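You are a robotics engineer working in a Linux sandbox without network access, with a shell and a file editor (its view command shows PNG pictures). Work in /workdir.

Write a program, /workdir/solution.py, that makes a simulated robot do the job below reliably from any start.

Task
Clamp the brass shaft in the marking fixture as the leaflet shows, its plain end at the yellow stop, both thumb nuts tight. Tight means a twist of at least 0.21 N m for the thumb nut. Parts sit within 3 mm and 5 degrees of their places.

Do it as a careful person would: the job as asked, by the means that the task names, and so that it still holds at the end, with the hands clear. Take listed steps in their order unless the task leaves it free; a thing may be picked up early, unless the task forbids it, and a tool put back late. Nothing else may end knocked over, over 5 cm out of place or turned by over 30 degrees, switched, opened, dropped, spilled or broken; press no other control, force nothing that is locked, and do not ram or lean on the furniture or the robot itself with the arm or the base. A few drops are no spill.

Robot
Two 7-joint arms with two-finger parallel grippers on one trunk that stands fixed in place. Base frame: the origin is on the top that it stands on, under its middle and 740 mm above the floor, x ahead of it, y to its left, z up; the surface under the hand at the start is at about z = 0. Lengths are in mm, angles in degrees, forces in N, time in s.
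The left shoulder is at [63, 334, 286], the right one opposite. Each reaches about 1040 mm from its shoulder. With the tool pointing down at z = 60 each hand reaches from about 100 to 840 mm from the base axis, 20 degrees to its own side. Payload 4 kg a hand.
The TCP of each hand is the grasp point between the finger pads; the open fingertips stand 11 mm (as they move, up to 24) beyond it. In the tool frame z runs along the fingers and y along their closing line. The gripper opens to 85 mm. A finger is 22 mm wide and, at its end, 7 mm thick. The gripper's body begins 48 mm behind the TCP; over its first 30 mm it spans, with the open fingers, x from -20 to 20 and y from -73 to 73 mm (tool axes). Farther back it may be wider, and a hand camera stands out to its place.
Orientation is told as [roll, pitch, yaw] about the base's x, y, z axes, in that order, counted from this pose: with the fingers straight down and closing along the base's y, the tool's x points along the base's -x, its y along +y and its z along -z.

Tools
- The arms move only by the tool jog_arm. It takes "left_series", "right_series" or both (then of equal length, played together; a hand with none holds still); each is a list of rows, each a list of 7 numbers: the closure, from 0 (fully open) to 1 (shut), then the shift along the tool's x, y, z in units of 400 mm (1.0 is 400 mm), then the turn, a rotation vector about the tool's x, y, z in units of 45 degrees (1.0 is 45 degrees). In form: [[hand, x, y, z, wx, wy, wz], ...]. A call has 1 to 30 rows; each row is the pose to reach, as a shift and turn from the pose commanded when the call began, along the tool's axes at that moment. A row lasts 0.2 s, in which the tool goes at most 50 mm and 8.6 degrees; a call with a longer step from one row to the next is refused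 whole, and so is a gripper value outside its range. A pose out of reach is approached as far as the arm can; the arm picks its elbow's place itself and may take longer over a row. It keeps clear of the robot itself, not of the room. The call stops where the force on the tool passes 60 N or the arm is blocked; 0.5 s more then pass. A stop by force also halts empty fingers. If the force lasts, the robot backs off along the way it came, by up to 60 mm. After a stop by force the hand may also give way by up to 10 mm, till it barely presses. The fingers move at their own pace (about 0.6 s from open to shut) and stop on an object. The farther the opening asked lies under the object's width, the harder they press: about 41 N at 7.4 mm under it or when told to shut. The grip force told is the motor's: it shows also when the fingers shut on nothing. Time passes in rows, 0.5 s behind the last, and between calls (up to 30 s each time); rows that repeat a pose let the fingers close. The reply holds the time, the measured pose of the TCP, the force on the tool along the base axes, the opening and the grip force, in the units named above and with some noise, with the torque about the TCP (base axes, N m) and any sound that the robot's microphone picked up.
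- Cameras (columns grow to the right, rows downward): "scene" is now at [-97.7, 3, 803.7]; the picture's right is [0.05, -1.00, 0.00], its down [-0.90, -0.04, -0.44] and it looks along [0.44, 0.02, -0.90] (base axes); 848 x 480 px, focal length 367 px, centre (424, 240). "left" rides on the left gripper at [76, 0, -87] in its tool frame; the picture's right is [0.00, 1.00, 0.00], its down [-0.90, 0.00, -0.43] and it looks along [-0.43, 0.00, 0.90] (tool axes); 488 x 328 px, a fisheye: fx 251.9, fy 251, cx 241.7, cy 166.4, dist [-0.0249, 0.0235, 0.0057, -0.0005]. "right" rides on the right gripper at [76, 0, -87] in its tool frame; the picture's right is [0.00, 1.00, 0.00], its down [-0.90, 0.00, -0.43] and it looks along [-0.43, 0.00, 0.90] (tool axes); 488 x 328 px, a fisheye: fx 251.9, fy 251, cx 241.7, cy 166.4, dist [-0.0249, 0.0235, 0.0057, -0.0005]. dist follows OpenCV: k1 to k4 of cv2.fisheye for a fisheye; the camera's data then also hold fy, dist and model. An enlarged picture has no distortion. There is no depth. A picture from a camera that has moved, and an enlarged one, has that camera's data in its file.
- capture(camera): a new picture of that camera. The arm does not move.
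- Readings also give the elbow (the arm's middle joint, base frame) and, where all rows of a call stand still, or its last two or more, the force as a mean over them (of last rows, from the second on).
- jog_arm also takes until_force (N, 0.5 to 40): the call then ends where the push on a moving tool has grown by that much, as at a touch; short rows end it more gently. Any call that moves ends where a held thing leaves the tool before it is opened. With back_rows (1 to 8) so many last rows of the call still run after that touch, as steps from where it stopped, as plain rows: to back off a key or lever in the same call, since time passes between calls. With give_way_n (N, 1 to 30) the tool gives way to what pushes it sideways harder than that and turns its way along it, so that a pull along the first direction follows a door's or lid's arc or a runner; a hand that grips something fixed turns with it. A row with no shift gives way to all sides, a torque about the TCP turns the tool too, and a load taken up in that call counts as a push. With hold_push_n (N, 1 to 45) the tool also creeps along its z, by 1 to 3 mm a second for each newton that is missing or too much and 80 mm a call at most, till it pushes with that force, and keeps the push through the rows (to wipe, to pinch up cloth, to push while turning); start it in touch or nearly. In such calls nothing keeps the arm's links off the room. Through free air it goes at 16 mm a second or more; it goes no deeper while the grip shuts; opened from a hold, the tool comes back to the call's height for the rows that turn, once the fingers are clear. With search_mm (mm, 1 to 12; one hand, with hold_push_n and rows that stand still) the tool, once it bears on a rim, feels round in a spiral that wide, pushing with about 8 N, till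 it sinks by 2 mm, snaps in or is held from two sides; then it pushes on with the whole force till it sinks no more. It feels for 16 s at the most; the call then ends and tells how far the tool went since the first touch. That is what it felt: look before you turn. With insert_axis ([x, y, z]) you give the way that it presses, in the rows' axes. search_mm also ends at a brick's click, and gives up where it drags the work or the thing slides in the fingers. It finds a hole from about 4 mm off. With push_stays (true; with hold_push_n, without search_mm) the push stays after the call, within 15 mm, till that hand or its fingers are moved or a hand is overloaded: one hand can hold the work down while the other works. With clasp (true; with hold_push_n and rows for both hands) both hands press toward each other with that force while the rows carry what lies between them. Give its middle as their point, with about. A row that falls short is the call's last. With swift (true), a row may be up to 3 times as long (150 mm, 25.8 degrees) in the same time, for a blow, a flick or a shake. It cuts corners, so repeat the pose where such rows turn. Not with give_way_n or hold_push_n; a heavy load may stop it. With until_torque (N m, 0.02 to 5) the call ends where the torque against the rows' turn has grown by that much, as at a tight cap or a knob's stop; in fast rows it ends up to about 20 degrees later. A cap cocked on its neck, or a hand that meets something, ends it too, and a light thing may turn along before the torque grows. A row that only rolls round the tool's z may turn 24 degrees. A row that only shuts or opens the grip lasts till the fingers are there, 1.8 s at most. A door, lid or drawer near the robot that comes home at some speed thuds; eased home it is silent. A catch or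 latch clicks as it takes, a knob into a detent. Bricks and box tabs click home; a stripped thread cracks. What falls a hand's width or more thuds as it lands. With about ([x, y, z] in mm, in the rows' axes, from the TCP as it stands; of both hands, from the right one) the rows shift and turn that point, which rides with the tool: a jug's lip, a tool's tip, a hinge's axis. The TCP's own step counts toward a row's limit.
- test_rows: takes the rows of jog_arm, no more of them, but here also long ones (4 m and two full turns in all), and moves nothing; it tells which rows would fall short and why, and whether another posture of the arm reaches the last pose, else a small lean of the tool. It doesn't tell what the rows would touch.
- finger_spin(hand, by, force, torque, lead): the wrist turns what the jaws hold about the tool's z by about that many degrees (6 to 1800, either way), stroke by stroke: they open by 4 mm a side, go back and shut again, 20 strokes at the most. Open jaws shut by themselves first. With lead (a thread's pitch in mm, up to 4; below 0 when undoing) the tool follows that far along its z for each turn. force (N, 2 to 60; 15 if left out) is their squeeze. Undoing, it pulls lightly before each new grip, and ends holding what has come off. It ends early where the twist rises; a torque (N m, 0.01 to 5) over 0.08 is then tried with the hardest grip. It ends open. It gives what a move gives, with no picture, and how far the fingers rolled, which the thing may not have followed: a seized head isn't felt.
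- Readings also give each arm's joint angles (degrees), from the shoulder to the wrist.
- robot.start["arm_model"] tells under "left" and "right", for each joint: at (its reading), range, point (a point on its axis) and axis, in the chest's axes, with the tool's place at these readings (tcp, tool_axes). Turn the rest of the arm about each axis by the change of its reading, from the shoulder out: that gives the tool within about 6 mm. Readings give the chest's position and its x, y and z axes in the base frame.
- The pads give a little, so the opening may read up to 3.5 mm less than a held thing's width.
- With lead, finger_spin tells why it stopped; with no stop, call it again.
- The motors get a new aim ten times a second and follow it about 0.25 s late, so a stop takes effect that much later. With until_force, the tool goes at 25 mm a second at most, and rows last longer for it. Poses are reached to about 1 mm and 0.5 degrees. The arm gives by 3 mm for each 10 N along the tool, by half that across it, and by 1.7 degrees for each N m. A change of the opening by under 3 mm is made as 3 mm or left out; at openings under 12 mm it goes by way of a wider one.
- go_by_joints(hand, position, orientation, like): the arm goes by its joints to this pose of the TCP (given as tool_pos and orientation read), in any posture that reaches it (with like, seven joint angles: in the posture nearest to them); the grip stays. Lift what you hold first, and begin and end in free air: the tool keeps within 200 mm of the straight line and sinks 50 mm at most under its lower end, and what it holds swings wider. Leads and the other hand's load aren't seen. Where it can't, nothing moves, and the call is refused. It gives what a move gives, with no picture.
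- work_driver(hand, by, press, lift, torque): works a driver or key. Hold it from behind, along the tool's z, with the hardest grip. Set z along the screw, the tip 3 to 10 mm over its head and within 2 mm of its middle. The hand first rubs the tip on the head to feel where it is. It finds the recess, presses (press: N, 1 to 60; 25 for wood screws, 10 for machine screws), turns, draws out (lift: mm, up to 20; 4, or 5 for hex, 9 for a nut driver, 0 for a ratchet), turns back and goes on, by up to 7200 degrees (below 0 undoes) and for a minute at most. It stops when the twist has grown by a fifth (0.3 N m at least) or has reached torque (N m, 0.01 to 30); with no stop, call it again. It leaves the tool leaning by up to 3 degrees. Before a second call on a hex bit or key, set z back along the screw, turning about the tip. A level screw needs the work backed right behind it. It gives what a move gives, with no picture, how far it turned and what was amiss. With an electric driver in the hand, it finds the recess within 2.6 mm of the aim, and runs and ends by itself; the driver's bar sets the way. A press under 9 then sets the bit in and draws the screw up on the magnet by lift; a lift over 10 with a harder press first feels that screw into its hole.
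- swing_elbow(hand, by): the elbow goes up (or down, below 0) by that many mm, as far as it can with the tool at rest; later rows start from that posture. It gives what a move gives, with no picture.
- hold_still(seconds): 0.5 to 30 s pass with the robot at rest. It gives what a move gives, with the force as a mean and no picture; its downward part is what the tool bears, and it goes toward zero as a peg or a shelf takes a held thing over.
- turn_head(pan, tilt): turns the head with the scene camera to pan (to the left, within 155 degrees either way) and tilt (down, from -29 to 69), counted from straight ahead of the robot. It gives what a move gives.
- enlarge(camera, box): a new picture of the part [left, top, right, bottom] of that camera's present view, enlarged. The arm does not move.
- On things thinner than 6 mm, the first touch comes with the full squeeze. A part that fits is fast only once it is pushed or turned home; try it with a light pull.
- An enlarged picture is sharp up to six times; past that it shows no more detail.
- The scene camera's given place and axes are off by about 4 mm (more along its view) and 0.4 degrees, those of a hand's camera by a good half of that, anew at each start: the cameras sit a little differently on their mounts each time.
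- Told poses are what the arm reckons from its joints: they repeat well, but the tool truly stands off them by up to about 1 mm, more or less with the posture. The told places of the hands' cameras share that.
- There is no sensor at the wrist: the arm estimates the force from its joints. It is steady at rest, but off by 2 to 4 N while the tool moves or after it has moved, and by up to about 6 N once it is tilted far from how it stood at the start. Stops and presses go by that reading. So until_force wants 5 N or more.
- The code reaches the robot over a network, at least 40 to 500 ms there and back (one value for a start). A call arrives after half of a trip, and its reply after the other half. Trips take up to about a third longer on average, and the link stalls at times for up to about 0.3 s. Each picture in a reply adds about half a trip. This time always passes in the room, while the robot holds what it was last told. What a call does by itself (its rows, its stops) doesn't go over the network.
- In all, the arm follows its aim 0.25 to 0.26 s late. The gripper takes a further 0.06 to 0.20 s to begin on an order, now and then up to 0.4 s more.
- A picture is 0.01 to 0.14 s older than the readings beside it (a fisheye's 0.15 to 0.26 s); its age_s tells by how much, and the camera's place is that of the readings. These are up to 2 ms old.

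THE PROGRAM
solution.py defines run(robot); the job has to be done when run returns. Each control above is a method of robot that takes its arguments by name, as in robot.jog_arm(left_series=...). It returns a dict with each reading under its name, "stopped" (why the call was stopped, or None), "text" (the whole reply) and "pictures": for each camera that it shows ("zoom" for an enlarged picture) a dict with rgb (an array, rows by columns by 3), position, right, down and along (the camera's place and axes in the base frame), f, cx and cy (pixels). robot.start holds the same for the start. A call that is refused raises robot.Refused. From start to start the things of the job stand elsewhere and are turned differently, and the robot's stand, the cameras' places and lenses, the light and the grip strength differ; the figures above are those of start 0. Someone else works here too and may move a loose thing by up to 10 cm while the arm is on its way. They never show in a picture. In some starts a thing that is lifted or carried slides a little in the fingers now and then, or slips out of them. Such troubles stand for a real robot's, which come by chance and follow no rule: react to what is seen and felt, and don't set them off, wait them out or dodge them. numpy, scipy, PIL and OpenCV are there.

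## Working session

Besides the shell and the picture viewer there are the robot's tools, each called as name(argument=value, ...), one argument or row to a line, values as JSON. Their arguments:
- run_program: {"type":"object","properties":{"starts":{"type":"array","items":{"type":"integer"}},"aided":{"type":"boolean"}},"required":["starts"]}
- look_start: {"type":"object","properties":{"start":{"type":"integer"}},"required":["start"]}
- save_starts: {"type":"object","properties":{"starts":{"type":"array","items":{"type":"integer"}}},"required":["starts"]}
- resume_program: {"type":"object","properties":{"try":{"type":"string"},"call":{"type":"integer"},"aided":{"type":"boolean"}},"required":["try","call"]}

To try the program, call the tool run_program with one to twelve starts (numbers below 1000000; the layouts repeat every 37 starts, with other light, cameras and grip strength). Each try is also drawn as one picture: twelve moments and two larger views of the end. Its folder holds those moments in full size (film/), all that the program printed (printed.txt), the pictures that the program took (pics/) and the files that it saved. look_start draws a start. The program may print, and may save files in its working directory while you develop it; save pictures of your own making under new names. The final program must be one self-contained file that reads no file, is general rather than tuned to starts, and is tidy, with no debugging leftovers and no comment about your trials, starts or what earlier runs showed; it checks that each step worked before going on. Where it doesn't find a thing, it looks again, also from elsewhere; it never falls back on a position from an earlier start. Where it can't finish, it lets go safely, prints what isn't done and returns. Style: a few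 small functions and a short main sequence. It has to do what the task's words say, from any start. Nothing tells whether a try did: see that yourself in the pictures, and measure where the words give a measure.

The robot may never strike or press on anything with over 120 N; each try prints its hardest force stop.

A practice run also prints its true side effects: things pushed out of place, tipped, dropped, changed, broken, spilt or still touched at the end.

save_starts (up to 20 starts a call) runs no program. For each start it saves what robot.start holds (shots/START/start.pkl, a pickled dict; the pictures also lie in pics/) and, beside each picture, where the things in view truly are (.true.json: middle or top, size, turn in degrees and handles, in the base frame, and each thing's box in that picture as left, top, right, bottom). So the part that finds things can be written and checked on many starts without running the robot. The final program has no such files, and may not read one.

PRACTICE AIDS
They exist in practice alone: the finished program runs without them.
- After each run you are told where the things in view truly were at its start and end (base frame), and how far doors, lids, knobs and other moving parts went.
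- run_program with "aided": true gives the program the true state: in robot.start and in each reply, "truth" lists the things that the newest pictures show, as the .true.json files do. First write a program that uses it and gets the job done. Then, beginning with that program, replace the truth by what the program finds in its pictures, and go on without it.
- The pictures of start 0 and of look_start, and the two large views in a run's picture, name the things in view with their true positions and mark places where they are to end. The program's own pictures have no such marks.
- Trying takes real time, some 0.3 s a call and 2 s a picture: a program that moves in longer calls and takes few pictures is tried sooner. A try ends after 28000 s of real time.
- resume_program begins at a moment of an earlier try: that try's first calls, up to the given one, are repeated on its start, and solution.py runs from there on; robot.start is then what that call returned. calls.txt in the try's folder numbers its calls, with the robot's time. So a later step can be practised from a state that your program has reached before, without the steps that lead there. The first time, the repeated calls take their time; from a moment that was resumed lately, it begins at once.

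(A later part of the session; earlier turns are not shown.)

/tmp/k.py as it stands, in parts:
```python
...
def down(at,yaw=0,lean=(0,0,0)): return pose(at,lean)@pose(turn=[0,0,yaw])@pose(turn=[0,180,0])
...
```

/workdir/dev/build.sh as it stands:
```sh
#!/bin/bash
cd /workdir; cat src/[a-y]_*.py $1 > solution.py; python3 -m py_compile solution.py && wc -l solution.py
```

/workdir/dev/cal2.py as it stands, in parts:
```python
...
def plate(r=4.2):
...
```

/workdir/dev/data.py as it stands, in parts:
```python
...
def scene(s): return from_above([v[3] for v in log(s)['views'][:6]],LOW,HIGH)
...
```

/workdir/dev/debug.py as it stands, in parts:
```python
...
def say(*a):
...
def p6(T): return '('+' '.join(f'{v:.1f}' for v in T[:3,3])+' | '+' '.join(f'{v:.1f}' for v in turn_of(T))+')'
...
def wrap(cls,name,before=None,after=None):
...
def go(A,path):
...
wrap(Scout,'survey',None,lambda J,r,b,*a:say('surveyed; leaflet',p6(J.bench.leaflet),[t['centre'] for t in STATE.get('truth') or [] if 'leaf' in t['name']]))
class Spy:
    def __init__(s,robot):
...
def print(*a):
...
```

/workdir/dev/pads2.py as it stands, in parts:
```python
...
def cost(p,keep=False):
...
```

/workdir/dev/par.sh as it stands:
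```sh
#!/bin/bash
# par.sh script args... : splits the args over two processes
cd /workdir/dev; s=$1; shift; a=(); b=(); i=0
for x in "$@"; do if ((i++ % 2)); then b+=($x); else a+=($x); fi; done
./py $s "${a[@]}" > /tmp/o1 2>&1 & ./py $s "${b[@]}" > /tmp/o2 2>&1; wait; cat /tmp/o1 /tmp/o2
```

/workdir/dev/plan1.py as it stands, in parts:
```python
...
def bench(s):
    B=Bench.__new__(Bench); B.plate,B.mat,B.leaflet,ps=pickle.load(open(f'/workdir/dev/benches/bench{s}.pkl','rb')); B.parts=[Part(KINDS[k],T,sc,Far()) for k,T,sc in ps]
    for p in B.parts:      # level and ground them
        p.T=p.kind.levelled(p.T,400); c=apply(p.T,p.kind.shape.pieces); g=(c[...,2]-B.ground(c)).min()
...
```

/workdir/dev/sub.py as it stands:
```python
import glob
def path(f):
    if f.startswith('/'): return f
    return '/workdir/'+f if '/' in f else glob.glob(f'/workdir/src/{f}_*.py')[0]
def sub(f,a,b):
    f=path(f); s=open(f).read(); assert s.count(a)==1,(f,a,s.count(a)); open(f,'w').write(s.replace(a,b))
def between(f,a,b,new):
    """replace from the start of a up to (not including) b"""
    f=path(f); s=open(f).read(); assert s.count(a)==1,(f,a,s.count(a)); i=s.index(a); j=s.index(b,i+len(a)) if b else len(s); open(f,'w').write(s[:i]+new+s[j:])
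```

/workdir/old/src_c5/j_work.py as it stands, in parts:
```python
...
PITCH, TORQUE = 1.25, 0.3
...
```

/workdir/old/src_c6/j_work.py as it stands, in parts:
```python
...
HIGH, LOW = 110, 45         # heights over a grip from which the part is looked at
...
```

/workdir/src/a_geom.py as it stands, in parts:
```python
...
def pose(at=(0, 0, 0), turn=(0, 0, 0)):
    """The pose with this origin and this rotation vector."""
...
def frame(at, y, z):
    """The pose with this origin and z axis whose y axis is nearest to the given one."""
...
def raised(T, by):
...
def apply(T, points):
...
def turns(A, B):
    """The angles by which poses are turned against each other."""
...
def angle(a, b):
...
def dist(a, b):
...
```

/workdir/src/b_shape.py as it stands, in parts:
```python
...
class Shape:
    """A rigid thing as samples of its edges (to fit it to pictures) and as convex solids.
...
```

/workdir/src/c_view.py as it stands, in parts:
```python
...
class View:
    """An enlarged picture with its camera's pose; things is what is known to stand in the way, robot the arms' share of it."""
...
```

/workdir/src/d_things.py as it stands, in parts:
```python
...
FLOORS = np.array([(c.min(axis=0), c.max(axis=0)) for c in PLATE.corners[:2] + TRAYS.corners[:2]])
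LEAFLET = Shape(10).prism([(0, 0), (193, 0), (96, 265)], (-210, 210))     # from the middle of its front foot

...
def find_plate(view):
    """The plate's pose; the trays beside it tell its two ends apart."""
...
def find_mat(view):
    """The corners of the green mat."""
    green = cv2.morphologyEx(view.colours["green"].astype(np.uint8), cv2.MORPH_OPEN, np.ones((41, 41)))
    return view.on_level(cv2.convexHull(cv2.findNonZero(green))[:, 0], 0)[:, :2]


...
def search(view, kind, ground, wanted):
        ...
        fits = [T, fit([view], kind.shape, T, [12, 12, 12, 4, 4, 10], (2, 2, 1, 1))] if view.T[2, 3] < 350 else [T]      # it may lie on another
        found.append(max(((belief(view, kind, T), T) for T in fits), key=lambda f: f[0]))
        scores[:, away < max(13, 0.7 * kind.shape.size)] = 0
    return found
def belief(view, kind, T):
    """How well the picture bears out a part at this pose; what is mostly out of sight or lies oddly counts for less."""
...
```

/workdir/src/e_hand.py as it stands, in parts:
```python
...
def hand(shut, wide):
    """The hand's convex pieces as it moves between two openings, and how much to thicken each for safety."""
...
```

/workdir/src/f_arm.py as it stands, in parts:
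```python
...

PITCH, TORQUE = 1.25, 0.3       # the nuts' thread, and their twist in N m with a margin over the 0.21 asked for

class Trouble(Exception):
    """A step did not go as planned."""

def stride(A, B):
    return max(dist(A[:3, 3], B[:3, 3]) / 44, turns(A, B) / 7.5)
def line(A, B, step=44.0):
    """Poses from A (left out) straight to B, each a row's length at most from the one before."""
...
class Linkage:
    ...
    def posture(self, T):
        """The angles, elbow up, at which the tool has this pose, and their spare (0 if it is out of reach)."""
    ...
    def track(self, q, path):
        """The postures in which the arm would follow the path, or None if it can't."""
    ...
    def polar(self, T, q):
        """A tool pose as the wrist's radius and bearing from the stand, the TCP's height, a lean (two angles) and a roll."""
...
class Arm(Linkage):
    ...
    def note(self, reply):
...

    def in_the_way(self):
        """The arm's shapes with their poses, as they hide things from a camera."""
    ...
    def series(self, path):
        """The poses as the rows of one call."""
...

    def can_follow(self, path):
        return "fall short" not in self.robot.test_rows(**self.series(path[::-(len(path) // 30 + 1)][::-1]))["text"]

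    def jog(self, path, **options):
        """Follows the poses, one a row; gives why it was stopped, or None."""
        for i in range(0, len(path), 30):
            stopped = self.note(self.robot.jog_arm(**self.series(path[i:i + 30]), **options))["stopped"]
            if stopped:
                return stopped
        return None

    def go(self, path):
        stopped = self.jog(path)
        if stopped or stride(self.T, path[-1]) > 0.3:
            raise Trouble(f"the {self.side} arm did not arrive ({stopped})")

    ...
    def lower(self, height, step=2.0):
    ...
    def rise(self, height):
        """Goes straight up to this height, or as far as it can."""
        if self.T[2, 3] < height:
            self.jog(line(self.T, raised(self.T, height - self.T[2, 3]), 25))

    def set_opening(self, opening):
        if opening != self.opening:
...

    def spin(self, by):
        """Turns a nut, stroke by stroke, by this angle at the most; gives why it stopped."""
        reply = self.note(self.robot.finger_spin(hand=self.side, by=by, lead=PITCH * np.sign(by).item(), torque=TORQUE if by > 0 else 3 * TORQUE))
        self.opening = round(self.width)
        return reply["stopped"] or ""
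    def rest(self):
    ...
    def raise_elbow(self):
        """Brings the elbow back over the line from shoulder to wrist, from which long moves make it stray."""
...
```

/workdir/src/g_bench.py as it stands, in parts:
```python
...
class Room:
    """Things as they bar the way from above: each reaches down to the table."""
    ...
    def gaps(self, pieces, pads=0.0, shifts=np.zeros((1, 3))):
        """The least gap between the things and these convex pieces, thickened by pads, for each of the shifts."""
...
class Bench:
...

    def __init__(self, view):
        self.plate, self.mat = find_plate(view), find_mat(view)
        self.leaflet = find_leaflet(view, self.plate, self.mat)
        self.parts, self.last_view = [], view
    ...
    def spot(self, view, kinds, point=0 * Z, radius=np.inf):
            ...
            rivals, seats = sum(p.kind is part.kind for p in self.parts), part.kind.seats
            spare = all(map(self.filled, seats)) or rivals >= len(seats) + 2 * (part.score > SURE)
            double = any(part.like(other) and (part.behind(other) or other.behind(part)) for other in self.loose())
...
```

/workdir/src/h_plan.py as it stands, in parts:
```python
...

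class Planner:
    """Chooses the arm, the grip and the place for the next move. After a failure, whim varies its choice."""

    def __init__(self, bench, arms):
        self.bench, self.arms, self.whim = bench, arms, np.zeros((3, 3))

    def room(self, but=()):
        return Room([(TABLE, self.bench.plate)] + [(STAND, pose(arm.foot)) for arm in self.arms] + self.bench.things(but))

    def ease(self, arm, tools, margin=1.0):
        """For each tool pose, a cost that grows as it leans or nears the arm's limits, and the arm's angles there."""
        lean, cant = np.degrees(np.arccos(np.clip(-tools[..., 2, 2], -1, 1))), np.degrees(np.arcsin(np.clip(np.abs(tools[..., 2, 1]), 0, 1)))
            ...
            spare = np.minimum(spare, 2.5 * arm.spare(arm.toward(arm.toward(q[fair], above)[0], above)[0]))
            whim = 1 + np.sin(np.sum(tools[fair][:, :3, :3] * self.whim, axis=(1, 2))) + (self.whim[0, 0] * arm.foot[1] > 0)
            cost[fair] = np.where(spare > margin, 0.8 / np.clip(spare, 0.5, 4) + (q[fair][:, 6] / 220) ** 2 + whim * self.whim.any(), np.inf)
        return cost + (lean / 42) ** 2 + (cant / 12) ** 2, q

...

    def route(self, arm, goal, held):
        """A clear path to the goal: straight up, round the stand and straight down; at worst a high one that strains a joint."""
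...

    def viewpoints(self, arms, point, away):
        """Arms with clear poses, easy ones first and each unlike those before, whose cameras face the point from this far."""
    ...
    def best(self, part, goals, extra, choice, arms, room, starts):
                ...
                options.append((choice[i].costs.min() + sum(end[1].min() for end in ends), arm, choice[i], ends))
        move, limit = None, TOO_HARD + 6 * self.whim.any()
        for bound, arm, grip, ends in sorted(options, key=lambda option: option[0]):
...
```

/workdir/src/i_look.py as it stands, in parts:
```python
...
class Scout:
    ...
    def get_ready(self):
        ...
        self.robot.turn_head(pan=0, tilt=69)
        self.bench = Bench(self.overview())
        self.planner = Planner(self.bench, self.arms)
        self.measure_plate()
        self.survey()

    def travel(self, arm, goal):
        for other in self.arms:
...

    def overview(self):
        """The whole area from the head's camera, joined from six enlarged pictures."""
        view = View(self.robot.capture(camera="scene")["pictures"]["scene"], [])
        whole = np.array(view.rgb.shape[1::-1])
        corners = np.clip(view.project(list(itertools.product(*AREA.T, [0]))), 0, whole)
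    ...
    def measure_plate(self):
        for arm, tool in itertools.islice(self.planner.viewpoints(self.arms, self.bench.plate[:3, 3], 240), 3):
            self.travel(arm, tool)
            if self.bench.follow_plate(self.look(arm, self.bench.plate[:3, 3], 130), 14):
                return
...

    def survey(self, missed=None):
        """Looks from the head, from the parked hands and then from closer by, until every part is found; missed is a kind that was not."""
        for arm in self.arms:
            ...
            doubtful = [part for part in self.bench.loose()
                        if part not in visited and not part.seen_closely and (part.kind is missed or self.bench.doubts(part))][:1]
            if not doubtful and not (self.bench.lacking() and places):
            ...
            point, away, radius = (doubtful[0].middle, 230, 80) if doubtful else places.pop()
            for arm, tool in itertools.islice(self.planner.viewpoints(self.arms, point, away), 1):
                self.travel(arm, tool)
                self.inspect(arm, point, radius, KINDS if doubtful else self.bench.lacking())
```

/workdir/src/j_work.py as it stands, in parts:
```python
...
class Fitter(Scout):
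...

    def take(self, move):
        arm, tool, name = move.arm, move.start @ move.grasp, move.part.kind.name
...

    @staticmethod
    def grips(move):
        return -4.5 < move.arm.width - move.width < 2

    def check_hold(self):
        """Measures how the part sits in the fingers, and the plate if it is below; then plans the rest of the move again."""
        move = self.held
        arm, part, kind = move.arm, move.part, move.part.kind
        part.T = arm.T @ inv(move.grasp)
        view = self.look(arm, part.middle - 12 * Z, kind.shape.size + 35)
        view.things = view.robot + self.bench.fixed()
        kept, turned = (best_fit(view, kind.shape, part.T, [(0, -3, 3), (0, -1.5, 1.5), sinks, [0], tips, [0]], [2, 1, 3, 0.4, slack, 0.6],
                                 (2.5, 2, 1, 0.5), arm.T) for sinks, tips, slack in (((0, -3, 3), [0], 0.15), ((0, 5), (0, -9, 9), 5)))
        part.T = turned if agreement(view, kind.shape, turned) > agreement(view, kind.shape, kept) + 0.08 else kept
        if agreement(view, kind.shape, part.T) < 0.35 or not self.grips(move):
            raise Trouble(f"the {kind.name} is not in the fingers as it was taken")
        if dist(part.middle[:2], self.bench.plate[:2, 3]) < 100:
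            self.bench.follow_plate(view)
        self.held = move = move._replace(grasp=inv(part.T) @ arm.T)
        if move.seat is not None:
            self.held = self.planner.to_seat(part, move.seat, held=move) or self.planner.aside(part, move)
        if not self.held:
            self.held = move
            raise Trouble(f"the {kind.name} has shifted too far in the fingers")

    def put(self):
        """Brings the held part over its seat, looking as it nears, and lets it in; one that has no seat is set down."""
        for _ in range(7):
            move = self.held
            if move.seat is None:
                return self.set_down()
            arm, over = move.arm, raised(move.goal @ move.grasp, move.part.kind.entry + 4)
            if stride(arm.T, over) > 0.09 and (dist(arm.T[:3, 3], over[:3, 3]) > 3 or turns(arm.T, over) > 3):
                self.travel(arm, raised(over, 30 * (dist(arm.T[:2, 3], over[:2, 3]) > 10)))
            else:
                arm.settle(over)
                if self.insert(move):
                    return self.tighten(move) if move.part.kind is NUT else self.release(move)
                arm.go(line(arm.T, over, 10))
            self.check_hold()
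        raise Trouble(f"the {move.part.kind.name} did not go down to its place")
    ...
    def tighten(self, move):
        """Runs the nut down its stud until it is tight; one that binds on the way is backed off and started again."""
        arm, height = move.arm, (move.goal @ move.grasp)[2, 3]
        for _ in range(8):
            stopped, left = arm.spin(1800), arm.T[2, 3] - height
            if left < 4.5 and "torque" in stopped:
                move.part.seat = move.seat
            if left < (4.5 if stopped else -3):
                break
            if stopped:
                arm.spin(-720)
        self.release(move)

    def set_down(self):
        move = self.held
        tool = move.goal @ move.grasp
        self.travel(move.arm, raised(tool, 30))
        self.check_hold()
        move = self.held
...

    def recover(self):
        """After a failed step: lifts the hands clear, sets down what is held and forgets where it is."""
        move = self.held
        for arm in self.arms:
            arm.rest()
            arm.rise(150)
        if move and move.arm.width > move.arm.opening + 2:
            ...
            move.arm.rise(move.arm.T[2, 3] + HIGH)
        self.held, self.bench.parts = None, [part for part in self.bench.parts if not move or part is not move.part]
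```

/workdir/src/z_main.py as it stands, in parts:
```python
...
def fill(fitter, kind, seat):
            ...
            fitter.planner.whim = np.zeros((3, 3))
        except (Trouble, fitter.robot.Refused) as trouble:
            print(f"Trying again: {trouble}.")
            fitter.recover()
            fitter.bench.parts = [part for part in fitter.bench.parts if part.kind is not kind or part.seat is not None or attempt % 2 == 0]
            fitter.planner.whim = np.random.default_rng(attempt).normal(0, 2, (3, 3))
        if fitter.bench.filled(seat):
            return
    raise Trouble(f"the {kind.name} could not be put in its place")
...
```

```bash
cd /workdir; dev/py - <<'E'
from sub import *
# A: wall
sub('d','''LEAFLET = Shape(10)''','''WALL = Shape(1000).box([15, -3000, -30], [100, 3000, 2000])      # from the mat's far edge
LEAFLET = Shape(10)''')
sub('d','np.ones((41, 41))','np.ones((17, 17))')
sub('g','''    def __init__(self, view):
        self.plate, self.mat = find_plate(view), find_mat(view)
''','''    def __init__(self, scene, view):
        self.plate, self.mat = find_plate(view), find_mat(scene)
''')
sub('i','''self.bench = Bench(self.overview())''','''self.bench = Bench(self.scene(), self.overview())''')
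sub('i','''    def overview(self):
        """The whole area from the head's camera, joined from six enlarged pictures."""
        view = View(self.robot.capture(camera="scene")["pictures"]["scene"], [])
''','''    def scene(self):
        return View(self.robot.capture(camera="scene")["pictures"]["scene"], [])

    def overview(self):
        """The whole area from the head's camera, joined from six enlarged pictures."""
        view = self.scene()
''')
# E: false parts
sub('d','''        found.append(max(((belief(view, kind, T), T) for T in fits), key=lambda f: f[0]))
''','''        score, T = max(((belief(view, kind, T), T) for T in fits), key=lambda f: f[0])
        aslant = kind in (WASHER, NUT) and abs(T[2, 2]) < 0.96 and angle(view.eye - T[:3, 3], Z) > 47      # the trays' edges look like that
        found.append((score * (0.7 if aslant else 1), T))
''')
sub('g','rivals >= len(seats) + 2 * (part.score > SURE)','rivals >= len(seats) + 2 * (part.score > SURE + 0.1)')
# B: shunning
between('h','class Planner:','    def ease(','''class Planner:
    """Chooses the arm, the grip and the place for the next move; it shuns the arms' poses at which something went wrong."""

    def __init__(self, bench, arms):
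        self.bench, self.arms, self.shunned = bench, arms, []

    def room(self, but=()):
        walls = [(TABLE, self.bench.plate), (WALL, pose(X * self.bench.mat[:, 0].max()))] + [(STAND, pose(arm.foot)) for arm in self.arms]
        return Room(walls + self.bench.things(but))

''')
between('h','            whim = 1 + np.sin','        return cost + (lean','''            cost[fair] = np.where(spare > margin, 0.8 / np.clip(spare, 0.5, 4) + (q[fair][:, 6] / 220) ** 2, np.inf)
        for T in (T for other, T in self.shunned if other is arm):
            cost += (dist(tools[..., :2, 3], T[:2, 3]) < 60) * (1 + 4 * np.exp(-(turns(tools, T) / 30) ** 2))
''')
sub('h','move, limit = None, TOO_HARD + 6 * self.whim.any()','move, limit = None, TOO_HARD + 1.5 * min(len(self.shunned), 6)')
# D: routes
between('h','    def route(self','    def viewpoints','''    @staticmethod
    def flights(arm, goal):
        """Paths to the goal, the plainest first, each with its height and the slice of it that is not straight up or down."""
        ends, tried = ((arm.T, arm.q), (goal, arm.posture(goal)[0])), set()
        a, b = (arm.polar(*end) for end in ends)
        upright = [arm.polar(frame(T[:3, 3], T[:3, 1], -Z), q) for T, q in ends]
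        drawn_in = [[[r, c[1], 0, 0, 0, c[5]] for c in (a, b)] for r in (340, 270, 200)]
        for climb, vias, height in itertools.product((np.inf, 65, 20), [[], upright] + drawn_in, (0, 120, 160, 210, 270, 330)):
            tops = [np.r_[c[:2], max(c[2], height, min(a[2], b[2])), c[3:]] for c in (a, *vias, b)]
            tops[0][2] = min(tops[0][2], a[2] + climb)
            if np.array(tops).tobytes() not in tried:
                tried.add(np.array(tops).tobytes())
                legs = [arm.arc(*two) for two in itertools.pairwise([a, *tops, b])]
                yield sum(legs, []), height, slice(len(legs[0]) - 1, 1 - len(legs[-1]) or None)

    def route(self, arm, goal, held):
        """A clear path to the goal: up, round the stand and straight down; at worst a high one that strains a joint."""
        room, (pieces, pads), strained = self.room([held.part] if held else ()), hand(arm.opening, arm.opening), []
        if held and held.arm is arm:
            load = apply(inv(held.grasp), held.part.kind.shape.pieces)
            pieces, pads = np.vstack([pieces, load]), np.r_[pads, np.zeros(len(load))]

        def margin(*tools):
            return min(10, *(dist(T[:2, 3], end[:2, 3]) / 6 - 1 for T in tools for end in (arm.T, goal)))
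        for path, height, across in self.flights(arm, goal):
            if all(room.gaps(np.hstack([apply(A, pieces), apply(B, pieces)]) - 6 * Z, pads + margin(A, B))[0] > 0
                   for A, B in itertools.pairwise(path[across])):
                postures = arm.track(arm.q, path)
                if postures and all(self.forearm_clear(arm, q, room, 2) for q in postures[across]) and arm.can_follow(path):
                    return path
                if height > 200 and not postures:
                    strained.append(path)
        for path in filter(arm.can_follow, strained):
            return path
        raise Blocked(f"the {arm.side} arm found no clear path")

''')
# C: arm
sub('f','''def stride(A, B):''','''class Blocked(Trouble):
    """An arm can't get to where it was meant to go."""


def stride(A, B):''')
between('f','    def can_follow','    def go(self','''    def can_follow(self, path):
        rows = [path[round(i)] for i in np.linspace(0, len(path) - 1, min(len(path), 30))]
        return "fall short" not in self.robot.test_rows(**self.series(rows))["text"]

    def jog(self, path, **options):
        """Follows the poses, one a row; gives why it was stopped, or None."""
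        for i in range(0, len(path), 30):
            if i and stride(self.T, path[i]) > 1.13:
                return "it fell short"
            stopped = self.note(self.robot.jog_arm(**self.series(path[i:i + 30]), **options))["stopped"]
            if stopped:
                return stopped
        return None

''')
between('f','        if self.T[2, 3] < height:','    def set_opening','''        path = line(self.T, raised(self.T, height - self.T[2, 3]), 25) if self.T[2, 3] < height else []
        while path and not self.can_follow(path):
            path.pop()
        self.jog(path)

''')
between('f','    def spin(self','        self.opening = round(self.width)','''    def spin(self, by, torque):
        """Turns a nut, stroke by stroke, by this angle at the most; gives why it stopped."""
        reply = self.note(self.robot.finger_spin(hand=self.side, by=by, lead=PITCH if by > 0 else -PITCH, torque=torque))
''')
sub('f','''PITCH, TORQUE = 1.25, 0.3       # the nuts' thread, and their twist in N m with a margin over the 0.21 asked for''','''PITCH = 1.25        # of the nuts' thread''')
between('i','    def travel(self','    def in_the_way','''    def route(self, arm, goal):
        """A path to the goal; where there is none from here, the arm first rises and makes for its parking place."""
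        with contextlib.suppress(Blocked):
            return self.planner.route(arm, goal, self.held)
        if stride(arm.T, arm.parking) < 0.5:
            raise Blocked(f"the {arm.side} arm found no clear path")
        arm.rise(arm.parking[2, 3])
        arm.raise_elbow()
        arm.go(self.planner.route(arm, arm.parking, self.held))
        arm.raise_elbow()
        return self.planner.route(arm, goal, self.held)

    def travel(self, arm, goal, end=None):
        """Brings the arm to the goal, provided that it can go on from there to the end."""
        for other in self.arms:
            if other is not arm:
                self.park(other)
        near = dist(arm.T[:2, 3], goal[:2, 3]) < 6 and turns(arm.T, goal) < 8
        path = line(arm.T, goal) if near else self.route(arm, goal)
        if end is not None and not arm.can_follow(path + line(goal, end)):
            raise Blocked(f"the {arm.side} arm would come too near to the robot itself")
        arm.go(path)
        if not near:
            arm.raise_elbow()

    def park(self, arm):
        if stride(arm.T, arm.parking) > 0.5:
            arm.go(self.route(arm, arm.parking))
            arm.raise_elbow()
            arm.set_opening(85)

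''')
E
grep -n "whim\|TORQUE" src/*.py dev/debug.py; sed -n 1,28p src/j_work.py
```

```text
src/z_main.py:12:            fitter.planner.whim = np.zeros((3, 3))
src/z_main.py:17:            fitter.planner.whim = np.random.default_rng(attempt).normal(0, 2, (3, 3))


# ---------------------------------------------------------------- taking and putting


class Fitter(Scout):
    """Takes the parts and puts them in their places."""

    def approach(self, kind, seat):
        """Plans and looks by turns, from ever closer, until the hand is just over the part; gives the move."""
        eyes = []
        for i in range(12):
            if kind in self.bench.lacking() and not (i and any(part.kind is kind for part in self.bench.loose())):
                self.survey(kind)
            if self.bench.filled(seat):
                return None
            move = self.planner.next_move(kind, seat)
            arm, part, tool = move.arm, move.part, move.start @ move.grasp
            over = dist(arm.T[:2, 3], tool[:2, 3]) < 25 and part.eye in eyes[-2:]      # a stud may hide it in the last look
            if i and not over and stride(arm.T, raised(tool, HIGH)) < 0.3:
                part.score -= 0.1
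                break
            arm.set_opening(self.planner.opening(move, move.start))
            if over and stride(arm.T, raised(tool, LOW)) < 0.3 + turns(arm.T, tool) / 7.5 < 1.6:
                return move
            self.travel(arm, raised(tool, LOW if over else HIGH))
            eyes.append(self.inspect(arm, part.middle, *((part.kind.shape.size + 20, [part.kind]) if over else (120, KINDS))))
        raise Trouble(f"the {kind.name} could not be made out")
```

```bash
cd /workdir; dev/py - <<'E'
from sub import *
sub('h','''        for T in (T for other, T in self.shunned if other is arm):
            cost += (dist(tools[..., :2, 3], T[:2, 3]) < 60) * (1 + 4 * np.exp(-(turns(tools, T) / 30) ** 2))
''','''        for other, T, weight in self.shunned:
            cost += weight * (other is arm) * (dist(tools[..., :2, 3], T[:2, 3]) < 60) * (1 + 4 * np.exp(-(turns(tools, T) / 30) ** 2))
''')
sub('h','TOO_HARD + 1.5 * min(len(self.shunned), 6)','TOO_HARD + min(9, 2.5 * sum(weight for *_, weight in self.shunned))')
sub('h','''it shuns the arms' poses at which something went wrong."""''','''shunned lists arms, poses where they failed, and weights."""''')
between('i','    def travel(self','    def park(self','''    def travel(self, arm, goal, end=None):
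        """Brings the arm to the goal, provided that it can go on from there to the end."""
        for other in self.arms:
            if other is not arm:
                self.park(other)
        near = dist(arm.T[:2, 3], goal[:2, 3]) < 6 and turns(arm.T, goal) < 8
        try:
            path = line(arm.T, goal) if near else self.route(arm, goal)
            if end is not None and not arm.can_follow(path + line(goal, end)):
                raise Blocked(f"the {arm.side} arm would come too near to the robot itself")
        except Blocked:
            self.planner.shunned.append((arm, goal, 1.0))
            raise
        arm.go(path)
        if not near:
            arm.raise_elbow()

    def face(self, point, away):
        """Brings a hand's camera to face the point from this far, each time from elsewhere; gives that arm."""
        for arm, tool in itertools.islice(self.planner.viewpoints(self.arms, point, away), 4):
            with contextlib.suppress(Blocked):
                self.travel(arm, tool)
                yield arm

''')
sub('i','''        for arm, tool in itertools.islice(self.planner.viewpoints(self.arms, self.bench.plate[:3, 3], 240), 3):
            self.travel(arm, tool)
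''','''        for arm in self.face(self.bench.plate[:3, 3], 240):
''')
sub('i','''            for arm, tool in itertools.islice(self.planner.viewpoints(self.arms, point, away), 1):
                self.travel(arm, tool)
''','''            for arm in itertools.islice(self.face(point, away), 1):
''')
sub('i','''        self.measure_plate()
        self.survey()
''','''        self.measure_plate()
''')
sub('i','''    def survey(self, missed=None):
        """Looks from the head, from the parked hands and then from closer by, until every part is found; missed is a kind that was not."""''','''    def survey(self, needed):
        """Looks from the head, from the parked hands and then from closer by, until every part is found; needed is the kind that is next."""''')
sub('i','part.kind is missed','part.kind is needed')
between('j','        eyes = []','    def take(self','''        eyes, last = [], None
        for i in range(16):
            if kind in self.bench.lacking() and not (i and any(part.kind is kind for part in self.bench.loose())):
                self.survey(kind)
            if self.bench.filled(seat):
                return None
            move = self.planner.next_move(kind, seat)
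            arm, part, tool = move.arm, move.part, move.start @ move.grasp
            if last and last[0] is not arm:         # or else the arms might take turns for ever
                self.planner.shunned.append((*last, 0.5))
            last = arm, tool
            over = dist(arm.T[:2, 3], tool[:2, 3]) < 25 and part.eye in eyes[-2:]      # a stud may hide it in the last look
            if eyes and not over and stride(arm.T, raised(tool, HIGH)) < 0.3:
                part.score -= 0.1
                break
            arm.set_opening(self.planner.opening(move, move.start))
            if over and stride(arm.T, raised(tool, LOW)) < 0.3 + turns(arm.T, tool) / 7.5 < 1.6:
                return move
            with contextlib.suppress(Blocked):
                self.travel(arm, raised(tool, LOW if over else HIGH), tool)
                eyes.append(self.inspect(arm, part.middle, *((part.kind.shape.size + 20, [part.kind]) if over else (120, KINDS))))
        raise Trouble(f"the {kind.name} could not be made out")

''')
between('j','        arm, height = move.arm, (move.goal @ move.grasp)[2, 3]\n        for _ in range(8):','        self.release(move)\n\n    def set_down','''        arm, height = move.arm, (move.goal @ move.grasp)[2, 3]
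        left = arm.T[2, 3] - height
        for twist in TWISTS:
            stopped = arm.spin(min(900, max(300, round(360 * left / PITCH))), twist)
            left = min(left, arm.T[2, 3] - height)
            if "torque" in stopped and left < 3.5:
                move.part.seat = move.seat
                break
            if "torque" in stopped:
                arm.spin(-720, 1.0)
                left = arm.T[2, 3] - height
            elif stopped or left < -3:
                break
            elif arm.T[2, 3] - height > left + 1:       # fingers that slip creep upward
                arm.lower(height + left)
''')
sub('j','''

# ---------------------------------------------------------------- taking and putting

''','''
# ---------------------------------------------------------------- taking and putting

TWISTS = [0.4] * 5 + [0.33, 0.28] + [0.25] * 3      # N m, call by call; all exceed the 0.21 asked for, but a weak grip slips at the first

''')
sub('j','''    def recover(self):
        """After a failed step: lifts the hands clear, sets down what is held and forgets where it is."""
        move = self.held
        for arm in self.arms:
            arm.rest()
''','''    def recover(self, afresh):
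        """After a failed step: lifts the hands clear, sets down what is held and forgets where it is, or where any loose part is."""
        move = self.held
        for arm in self.arms:
            arm.rest()
            self.planner.shunned.append((arm, arm.T, 0.5))
''')
sub('j','''        self.held, self.bench.parts = None, [part for part in self.bench.parts if not move or part is not move.part]
''','''        forgotten = self.bench.loose() if afresh else [move.part] if move else []
        self.held, self.bench.parts = None, [part for part in self.bench.parts if part not in forgotten]
''')
between('z','            fitter.planner.whim = np.zeros','    raise Trouble','''        except (Trouble, fitter.robot.Refused) as trouble:
            print(f"Trying again: {trouble}.")
            fitter.recover(afresh=attempt % 2 == 1)
        if fitter.bench.filled(seat):
            fitter.planner.shunned.clear()
            return
''')
E
cat src/z_main.py; tail -22 src/j_work.py
cd dev; cat > /tmp/t.py <<'E'
from rp import *
out={}
for d in sorted(glob.glob('/workdir/runs/0*_start*')):
    s=int(d.split('start')[1]); fs=sorted(glob.glob(d+'/pics/*_scene.png'))[1:]
    for f in fs[:2]:
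        p=load(f[:-4])
        if p['along'][2]>-0.92 or abs(p['along'][1])>0.03: continue
        m=find_mat(View(p,[])); out.setdefault(s,set()).add(tuple(np.r_[m.min(0),m.max(0)].round(-0).astype(int).tolist()))
for s in sorted(out): 
    a=np.array(list(out[s])); print(s,a.min(0),a.max(0)-a.min(0))
E
cp /tmp/t.py t_mat.py; ./py t_mat.py
```

```text
# ---------------------------------------------------------------- the job

def fill(fitter, kind, seat):
    """Fills one seat, with a somewhat different plan after each failure."""
    for attempt in range(14):
        try:
            move = fitter.approach(kind, seat)
            if move:
                fitter.take(move)
            if fitter.held:
                fitter.put()
        except (Trouble, fitter.robot.Refused) as trouble:
            print(f"Trying again: {trouble}.")
            fitter.recover(afresh=attempt % 2 == 1)
        if fitter.bench.filled(seat):
            fitter.planner.shunned.clear()
            return
    raise Trouble(f"the {kind.name} could not be put in its place")


def run(robot):
    fitter, to_do = Fitter(robot), [(kind, seat) for kind in KINDS for seat in kind.seats]
    try:
        fitter.get_ready()
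        while to_do:
            fill(fitter, *to_do[0])
            to_do.pop(0)
        print("The shaft is clamped and both thumb nuts are tight.")
    except (Trouble, robot.Refused) as trouble:
        print(f"Stopped, as {trouble}. Not fitted: {', '.join(kind.name for kind, _ in to_do)}.")
    for arm in fitter.arms if fitter.planner else ():
        with contextlib.suppress(Trouble, robot.Refused):
            fitter.park(arm)
        self.inspect(arm, part.middle, part.kind.shape.size + 35, [part.kind])

    def recover(self, afresh):
        """After a failed step: lifts the hands clear, sets down what is held and forgets where it is, or where any loose part is."""
        move = self.held
        for arm in self.arms:
            arm.rest()
            self.planner.shunned.append((arm, arm.T, 0.5))
            arm.rise(150)
        if move and move.arm.width > move.arm.opening + 2:
            aside = self.planner.aside(move.part, move)
            for tool in (aside.goal @ aside.grasp, self.origin) if aside else (self.origin,):
                with contextlib.suppress(Trouble):
                    self.travel(move.arm, raised(tool, LOW))
                    break
            move.arm.lower(10, 4)
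            move.arm.set_opening(min(85, move.width + 16))
            move.arm.rise(move.arm.T[2, 3] + HIGH)
        forgotten = self.bench.loose() if afresh else [move.part] if move else []
        self.held, self.bench.parts = None, [part for part in self.bench.parts if part not in forgotten]


0 [ -69 -515  731  714] [2 0 4 1]
1 [ -68 -809  734  411] [3 1 1 0]
2 [-124 -562  668  657] [1 0 4 1]
3 [-129 -567  658  650] [0 0 1 0]
4 [-132 -765  666  460] [2 0 3 1]
5 [-117 -665  680  559] [2 2 3 0]
7 [ -72 -822  727  404] [2 1 2 0]
9 [ -80 -810  721  412] [1 0 2 0]
11 [ -70 -521  725  702] [0 0 0 0]
13 [ -73 -809  728  416] [0 0 0 0]
14 [ -77 -801  732  424] [1 0 1 1]
15 [-122 -563  675  668] [0 1 2 0]
16 [-175 -609  624  616] [1 1 1 0]
20 [-123 -613  670  605] [0 0 0 0]
21 [-125 -661  674  559] [0 0 0 1]
22 [ -81 -514  708  713] [1 1 2 0]
23 [ -75 -805  719  418] [3 0 0 1]
24 [-119 -762  676  456] [2 1 1 1]
25 [ -77 -828  722  399] [0 1 2 2]
26 [-125 -764  668  457] [0 0 0 0]
27 [ -76 -423  729  802] [0 0 0 0]
29 [ -78 -826  730  406] [1 0 1 1]
30 [-126 -578  669  643] [1 0 1 0]
33 [ -77 -419  729  813] [0 0 0 0]
34 [-123 -661  673  558] [0 0 0 0]
35 [-170 -516  623  702] [0 0 0 0]
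```

```bash
cd /workdir; dev/py - <<'E'
from sub import *
sub('j','''                with contextlib.suppress(Trouble):
                    self.travel(move.arm, raised(tool, LOW))''','''                with contextlib.suppress(Trouble, self.robot.Refused):
                    self.travel(move.arm, raised(tool, LOW))''')
sub('dev/plan1.py','''    for p in B.parts:      # level''','''    B.mat=np.where((B.mat>600)&[True,False],B.plate[0,3]+420,B.mat)
    for p in B.parts:      # level''')
sub('dev/debug.py','''class Spy:''','''_sp=Arm.spin
def spin(A,by,torque):
    r=_sp(A,by,torque); m=STATE.get('tight'); say('  spin',by,torque,'left %.1f'%(A.T[2,3]-(m.goal@m.grasp)[2,3])); return r
Arm.spin=spin
wrap(Fitter,'tighten',lambda J,m:STATE.update(tight=m))
_tv=Scout.travel
def travel(J,arm,goal,*a):
    try: return _tv(J,arm,goal,*a)
    except Blocked as e: say('BLOCKED',e,p6(arm.T),p6(goal)); raise
Scout.travel=travel
class Spy:''')
E
grep -n "def tr\b\|def tr(" dev/debug.py; time dev/par.sh plan1.py 0 1 2 4 5 7 9 11 13 14 15 16 20 21 23 24 25 26 27 29 30 33 34 35
```

```text
37:def tr(p):
0 block:l40 c7.9 L15/15
2 block:l40 c8.1 L15/15 | nut>T0-0:l27 c3.9 L23/23
5 block:r40 c7.9 L15/15 | post:l18 c6.8 L52/38 | strap:r22 c5.0 L23/23 | nut>T0-0:r27 c3.7 L23/23 | nut>T0-0:l27 c4.0 L22/23
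9 block:r40 c8.0 L15/15 | strap:l22 c5.4 L30/30 | washer:r22 c5.1 L15/15 | nut>T90-0:r27 c2.9 L54/38
13 block:l40 c8.0 L15/15 | shaft:r24 c5.8 L15/21 | washer:r22 c5.1 L15/15 | nut>T0-0:r27 c3.5 L23/23 | nut>T90-90:r27 c3.1 L7/8 | nut>T90-0:l27 c-0.6 L45/45
15 block:l40 c8.3 L15/15 | nut>T0-0:l27 c3.7 L15/15
20 stop>T90-90:r40 c4.1 L0/0 | stop>T90-0:r40 c0.6 L45/45 | block:r40 c7.9 L15/15
23 stop>T90-90:r40 c3.5 L0/0 | stop:r40 c7.1 L53/38 | block:l40 c8.2 L15/15 | nut>T0-0:r27 c3.2 L15/15 | nut>T90-90:r27 c3.9 L0/0 | nut>T90-0:l27 c-0.7 L45/45
25 stop>T90-0:l40 c0.9 L30/60 | post>T0-0:l18 c3.2 L8/8 | block:r40 c8.1 L15/15 | strap:r22 c5.2 L30/30 | nut>T0-0:l27 c3.7 L15/15
27 stop>T90-90:r40 c5.0 L0/0 | stop:r40 c5.9 L45/45 | block:r40 c8.4 L15/15 | post:l18 c3.5 L30/30 | nut>T90-0:r27 c-0.3 L52/38
30 block:r40 c10.0 L38/38 | block:r20 c5.9 L30/30 | post:l18 c8.0 L45/45 | strap:l22 c5.3 L15/15
34 block:r40 c8.2 L15/15 | post:r18 c3.2 L23/23 | nut>T90-0:r27 c1.2 L53/38 | nut>T0-0:l27 c3.3 L15/15
1 block:r40 c8.2 L15/15 | strap>T0-0:r22 c8.0 L52/53 | nut>T28-0:r27 c1.7 L2/30 | nut>T0-0:r27 c3.6 L22/23
4 block:l40 c7.9 L15/15 | shaft:l24 c4.1 L22/23 | washer:r22 c5.2 L15/15 | nut>T0-0:r27 c3.5 L22/23 | nut>T0-0:r27 c4.1 L30/30
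7 block:l40 c8.0 L15/15 | washer:r22 c5.1 L15/15
11 block:l40 c8.0 L15/15 | post:r18 c7.4 L52/38
14 block:l40 c8.1 L15/15 | shaft:r24 c5.9 L17/8 | strap>T0-0:l22 c7.3 L45/45 | washer:r22 c5.1 L15/15 | nut>T0-0:r27 c3.1 L15/15
16 stop>T0-0:l20 c5.2 L37/38 | block:r40 c8.0 L15/15 | post>T90-90:l18 c3.2 L0/0 | post:l18 c6.8 L53/38 | strap:r22 c7.5 L30/30 | nut>T0-0:r27 c4.2 L30/30
21 block:l40 c8.2 L15/15 | post>T90-90:r18 c3.7 L0/0 | post:r18 c6.3 L45/45 | !!strapstrap(385.4 -236.4 7.5 T0 s0.76) | !!thumb nutnut(402.1 -213.8 7.5 T0 s0.69)
24 stop>T90-90:l40 c3.8 L0/0 | stop>T90-0:r40 c-0.0 L45/45 | block:r40 c7.9 L15/15 | washer:l22 c5.4 L15/15 | nut>T90-90:r27 c3.1 L22/23 | nut>T90-90:l27 c2.2 L8/8 | nut>T90-0:l27 c-0.7 L45/45 | nut>T0-0:l27 c3.7 L23/23 | nut>T0-0:r27 c4.2 L30/30
26 block:l40 c7.9 L15/15 | shaft:l24 c4.1 L22/23 | washer:r22 c5.3 L30/30 | nut>T23-0:r27 c2.4 L10/30 | nut>T0-0:r27 c4.0 L30/30
29 block:r40 c8.0 L15/15 | nut>T0-0:r27 c3.3 L15/15 | nut>T0-0:r27 c2.9 L15/15
33 stop:r40 c6.2 L30/60 | block:r40 c8.7 L15/15
35 block:r40 c8.1 L15/15 | block:l20 c6.3 L45/45 | post:r18 c4.5 L23/23 | nut>T0-0:l27 c4.5 L23/23
real	1m13.440s
user	2m23.405s
sys	0m0.505s
```

```bash
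cd /workdir; rm dev/t_mat.py; dev/build.sh "src/z_main.py dev/debug.py"; df -h . | tail -1
```

```text
1771 solution.py
/dev/vda        252G  8.8G   73G  11% /
```

run_program(
  starts=[16,30,23,6,8,10],
  aided=true,
)

```text
start 16: the program ran to its end; ended at 2226 s after 943 calls; force stops 0; side effects: none; picture: runs/034_start16/film.png
truly, at the start (base frame, mm): end stop middle [76.0, 248.0, 26.0], turned -171.0 degrees; turned brass shaft middle [225.0, -263.0, 23.0], turned -90.0 degrees; vee block middle [296.0, 114.0, 21.0], turned -161.0 degrees; heel post middle [366.0, 347.0, 27.0], turned 100.0 degrees; clamp strap middle [-12.0, -219.0, 8.0], turned 37.0 degrees; thick washer middle [180.0, -182.0, 9.0], turned -92.0 degrees; vee block middle [94.0, -100.0, 21.0], turned -32.0 degrees; heel post middle [299.0, 14.0, 9.0], turned 91.0 degrees; clamp strap middle [335.0, -168.0, 8.0], turned -128.0 degrees; thick washer middle [154.0, -264.0, 9.0], turned -90.0 degrees; thumb nut middle [15.0, -196.0, 8.0], turned -18.0 degrees; thumb nut middle [115.0, -434.0, 8.0], turned 121.0 degrees; leaflet middle [496.0, -28.0, 133.0], turned -91.0 degrees
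truly, at the end (base frame, mm): end stop middle [180.0, -81.0, 33.0], turned -90.0 degrees; turned brass shaft middle [180.0, 3.0, 49.0], turned -90.0 degrees; vee block middle [180.0, -55.0, 28.0], turned -90.0 degrees; heel post middle [243.0, -55.0, 34.0], turned 116.0 degrees; clamp strap middle [212.0, 44.0, 68.0], turned -90.0 degrees; thick washer middle [208.0, -55.0, 78.0], turned -94.0 degrees; vee block middle [180.0, 45.0, 28.0], turned 90.0 degrees; heel post middle [243.0, 45.0, 34.0], turned 120.0 degrees; clamp strap middle [212.0, -56.0, 68.0], turned -90.0 degrees; thick washer middle [210.0, 45.0, 78.0], turned -90.0 degrees; thumb nut middle [209.0, -55.0, 88.0], turned -27.0 degrees; thumb nut middle [209.0, 45.0, 88.0], turned 30.0 degrees
Trying again: the left arm did not arrive (stopped in row 4 (left hand): the held thing left the tool; the commanded pose is now the measured one).
Trying again: the fingers did not close squarely on the strap.
Trying again: the left arm did not arrive (stopped in row 6 (left hand): the held thing left the tool; the commanded pose is now the measured one).
The shaft is clamped and both thumb nuts are tight.

start 30: the program ran to its end; ended at 2035 s after 850 calls; force stops 0; side effects: none; picture: runs/034_start30/film.png
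truly, at the start (base frame, mm): end stop middle [379.0, 184.0, 26.0], turned 145.0 degrees; turned brass shaft middle [380.0, -190.0, 15.0], turned 179.0 degrees; vee block middle [138.0, 346.0, 21.0], turned 31.0 degrees; heel post middle [397.0, 7.0, 27.0], turned 125.0 degrees; clamp strap middle [54.0, -222.0, 8.0], turned -167.0 degrees; thick washer middle [230.0, -134.0, 9.0], turned -63.0 degrees; vee block middle [63.0, 96.0, 21.0], turned -18.0 degrees; heel post middle [256.0, -89.0, 12.0], turned -138.0 degrees; clamp strap middle [459.0, -258.0, 8.0], turned 84.0 degrees; thick washer middle [274.0, -240.0, 9.0], turned -88.0 degrees; thumb nut middle [333.0, -253.0, 8.0], turned 145.0 degrees; thumb nut middle [273.0, -320.0, 14.0], turned -130.0 degrees; leaflet middle [547.0, 94.0, 133.0], turned -95.0 degrees
truly, at the end (base frame, mm): end stop middle [230.0, -30.0, 33.0], turned 90.0 degrees; turned brass shaft middle [230.0, 54.0, 49.0], turned -90.0 degrees; vee block middle [230.0, 95.0, 28.0], turned -90.0 degrees; heel post middle [292.0, -5.0, 34.0], turned 155.0 degrees; clamp strap middle [262.0, 94.0, 68.0], turned -89.0 degrees; thick washer middle [258.0, -6.0, 78.0], turned -59.0 degrees; vee block middle [230.0, -5.0, 28.0], turned 90.0 degrees; heel post middle [292.0, 95.0, 34.0], turned 139.0 degrees; clamp strap middle [262.0, -5.0, 68.0], turned -89.0 degrees; thick washer middle [259.0, 94.0, 78.0], turned -86.0 degrees; thumb nut middle [259.0, 95.0, 88.0], turned 77.0 degrees; thumb nut middle [259.0, -5.0, 88.0], turned 162.0 degrees
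The shaft is clamped and both thumb nuts are tight.

start 23: the program ran to its end; ended at 2747 s after 838 calls; force stops 0; side effects: none; picture: runs/034_start23/film.png
truly, at the start (base frame, mm): end stop middle [206.0, 5.0, 10.0], turned -146.0 degrees; turned brass shaft middle [355.0, -502.0, 18.0], turned 79.0 degrees; vee block middle [444.0, -94.0, 21.0], turned -157.0 degrees; heel post middle [113.0, -116.0, 27.0], turned -176.0 degrees; clamp strap middle [430.0, -258.0, 8.0], turned -20.0 degrees; thick washer middle [302.0, -386.0, 9.0], turned -84.0 degrees; vee block middle [444.0, -176.0, 21.0], turned 0.0 degrees; heel post middle [325.0, -314.0, 31.0], turned -4.0 degrees; clamp strap middle [435.0, -562.0, 8.0], turned 18.0 degrees; thick washer middle [304.0, -472.0, 9.0], turned -89.0 degrees; thumb nut middle [178.0, -483.0, 8.0], turned 149.0 degrees; thumb nut middle [294.0, -590.0, 8.0], turned 21.0 degrees; leaflet middle [598.0, -204.0, 133.0], turned -94.0 degrees
truly, at the end (base frame, mm): end stop middle [280.0, -281.0, 33.0], turned -90.0 degrees; turned brass shaft middle [280.0, -197.0, 49.0], turned -90.0 degrees; vee block middle [280.0, -155.0, 28.0], turned -90.0 degrees; heel post middle [342.0, -255.0, 34.0], turned 154.0 degrees; clamp strap middle [311.0, -256.0, 68.0], turned -90.0 degrees; thick washer middle [309.0, -156.0, 78.0], turned -78.0 degrees; vee block middle [280.0, -255.0, 28.0], turned -90.0 degrees; heel post middle [342.0, -155.0, 34.0], turned 1.0 degrees; clamp strap middle [312.0, -156.0, 68.0], turned -89.0 degrees; thick washer middle [309.0, -256.0, 78.0], turned -89.0 degrees; thumb nut middle [309.0, -155.0, 88.0], turned -157.0 degrees; thumb nut middle [309.0,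 -255.0, 88.0], turned -61.0 degrees
Trying again: no way was found to bring the heel post to its place.
The shaft is clamped and both thumb nuts are tight.

start 6: the program ran to its end; ended at 1651 s after 609 calls; force stops 0; side effects: none; picture: runs/034_start6/film.png
truly, at the start (base frame, mm): end stop middle [228.0, 18.0, 26.0], turned -15.0 degrees; turned brass shaft middle [325.0, -463.0, 23.0], turned -90.0 degrees; vee block middle [99.0, -163.0, 21.0], turned -173.0 degrees; heel post middle [217.0, -262.0, 27.0], turned 179.0 degrees; clamp strap middle [343.0, -633.0, 8.0], turned 132.0 degrees; thick washer middle [267.0, -397.0, 9.0], turned -91.0 degrees; vee block middle [424.0, -74.0, 21.0], turned 108.0 degrees; heel post middle [444.0, 25.0, 27.0], turned 69.0 degrees; clamp strap middle [66.0, -525.0, 8.0], turned 5.0 degrees; thick washer middle [254.0, -454.0, 9.0], turned -85.0 degrees; thumb nut middle [207.0, -422.0, 8.0], turned -76.0 degrees; thumb nut middle [97.0, -561.0, 8.0], turned -139.0 degrees; leaflet middle [580.0, -257.0, 133.0], turned -88.0 degrees
truly, at the end (base frame, mm): end stop middle [280.0, -281.0, 33.0], turned -90.0 degrees; turned brass shaft middle [280.0, -197.0, 49.0], turned -90.0 degrees; vee block middle [280.0, -155.0, 28.0], turned -90.0 degrees; heel post middle [342.0, -155.0, 34.0], turned 179.0 degrees; clamp strap middle [311.0, -256.0, 68.0], turned -89.0 degrees; thick washer middle [308.0, -155.0, 78.0], turned -89.0 degrees; vee block middle [280.0, -255.0, 28.0], turned -90.0 degrees; heel post middle [343.0, -255.0, 34.0], turned 99.0 degrees; clamp strap middle [311.0, -155.0, 68.0], turned -90.0 degrees; thick washer middle [309.0, -255.0, 78.0], turned -84.0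 degrees; thumb nut middle [309.0, -155.0, 88.0], turned -71.0 degrees; thumb nut middle [309.0, -255.0, 88.0], turned -91.0 degrees
The shaft is clamped and both thumb nuts are tight.

start 8: the program ran to its end; ended at 2279 s after 684 calls; force stops 0; side effects: none; picture: runs/034_start8/film.png
truly, at the start (base frame, mm): end stop middle [145.0, -41.0, 26.0], turned -44.0 degrees; turned brass shaft middle [325.0, -463.0, 23.0], turned -90.0 degrees; vee block middle [419.0, -4.0, 21.0], turned 56.0 degrees; heel post middle [184.0, -124.0, 27.0], turned -97.0 degrees; clamp strap middle [427.0, -173.0, 8.0], turned -16.0 degrees; thick washer middle [283.0, -389.0, 9.0], turned -104.0 degrees; vee block middle [434.0, -73.0, 21.0], turned 98.0 degrees; heel post middle [137.0, -194.0, 27.0], turned -11.0 degrees; clamp strap middle [440.0, -381.0, 8.0], turned 110.0 degrees; thick washer middle [271.0, -478.0, 9.0], turned -102.0 degrees; thumb nut middle [158.0, -454.0, 8.0], turned -115.0 degrees; thumb nut middle [183.0, -593.0, 8.0], turned -83.0 degrees; leaflet middle [610.0, -261.0, 133.0], turned -90.0 degrees
truly, at the end (base frame, mm): end stop middle [280.0, -281.0, 33.0], turned -90.0 degrees; turned brass shaft middle [280.0, -197.0, 49.0], turned -90.0 degrees; vee block middle [280.0, -155.0, 28.0], turned 90.0 degrees; heel post middle [343.0, -255.0, 34.0], turned -112.0 degrees; clamp strap middle [311.0, -256.0, 68.0], turned -90.0 degrees; thick washer middle [308.0, -255.0, 78.0], turned -102.0 degrees; vee block middle [280.0, -255.0, 28.0], turned 90.0 degrees; heel post middle [342.0, -155.0, 34.0], turned 21.0 degrees; clamp strap middle [312.0, -156.0, 68.0], turned -88.0 degrees; thick washer middle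 [309.0, -156.0, 78.0], turned -104.0 degrees; thumb nut middle [309.0, -155.0, 88.0], turned -86.0 degrees; thumb nut middle [309.0, -255.0, 88.0], turned -149.0 degrees
The shaft is clamped and both thumb nuts are tight.

start 10: the program ran to its end; ended at 1282 s after 573 calls; force stops 0; side effects: none; picture: runs/034_start10/film.png
truly, at the start (base frame, mm): end stop middle [88.0, -43.0, 26.0], turned -144.0 degrees; turned brass shaft middle [337.0, -285.0, 12.0], turned -101.0 degrees; vee block middle [143.0, 186.0, 21.0], turned 27.0 degrees; heel post middle [182.0, -88.0, 27.0], turned 156.0 degrees; clamp strap middle [391.0, 41.0, 8.0], turned -2.0 degrees; thick washer middle [264.0, -250.0, 9.0], turned -82.0 degrees; vee block middle [311.0, 346.0, 21.0], turned 135.0 degrees; heel post middle [396.0, 157.0, 27.0], turned 56.0 degrees; clamp strap middle [94.0, -211.0, 8.0], turned 13.0 degrees; thick washer middle [267.0, -313.0, 9.0], turned -94.0 degrees; thumb nut middle [236.0, -363.0, 14.0], turned -34.0 degrees; thumb nut middle [210.0, -458.0, 8.0], turned -29.0 degrees; leaflet middle [532.0, -120.0, 133.0], turned -89.0 degrees
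truly, at the end (base frame, mm): end stop middle [230.0, -131.0, 33.0], turned 90.0 degrees; turned brass shaft middle [230.0, -47.0, 49.0], turned -90.0 degrees; vee block middle [230.0, -105.0, 28.0], turned 90.0 degrees; heel post middle [293.0, -5.0, 34.0], turned 155.0 degrees; clamp strap middle [261.0, -105.0, 68.0], turned -90.0 degrees; thick washer middle [259.0, -105.0, 78.0], turned -89.0 degrees; vee block middle [230.0, -5.0, 28.0], turned -90.0 degrees; heel post middle [292.0, -105.0, 34.0], turned 57.0 degrees; clamp strap middle [262.0, -5.0, 68.0], turned -90.0 degrees; thick washer middle [259.0, -5.0, 78.0], turned -90.0 degrees; thumb nut middle [259.0, -5.0, 88.0], turned -16.0 degrees; thumb nut middle [259.0, -105.0, 88.0], turned -45.0 degrees
The shaft is clamped and both thumb nuts are tight.
```

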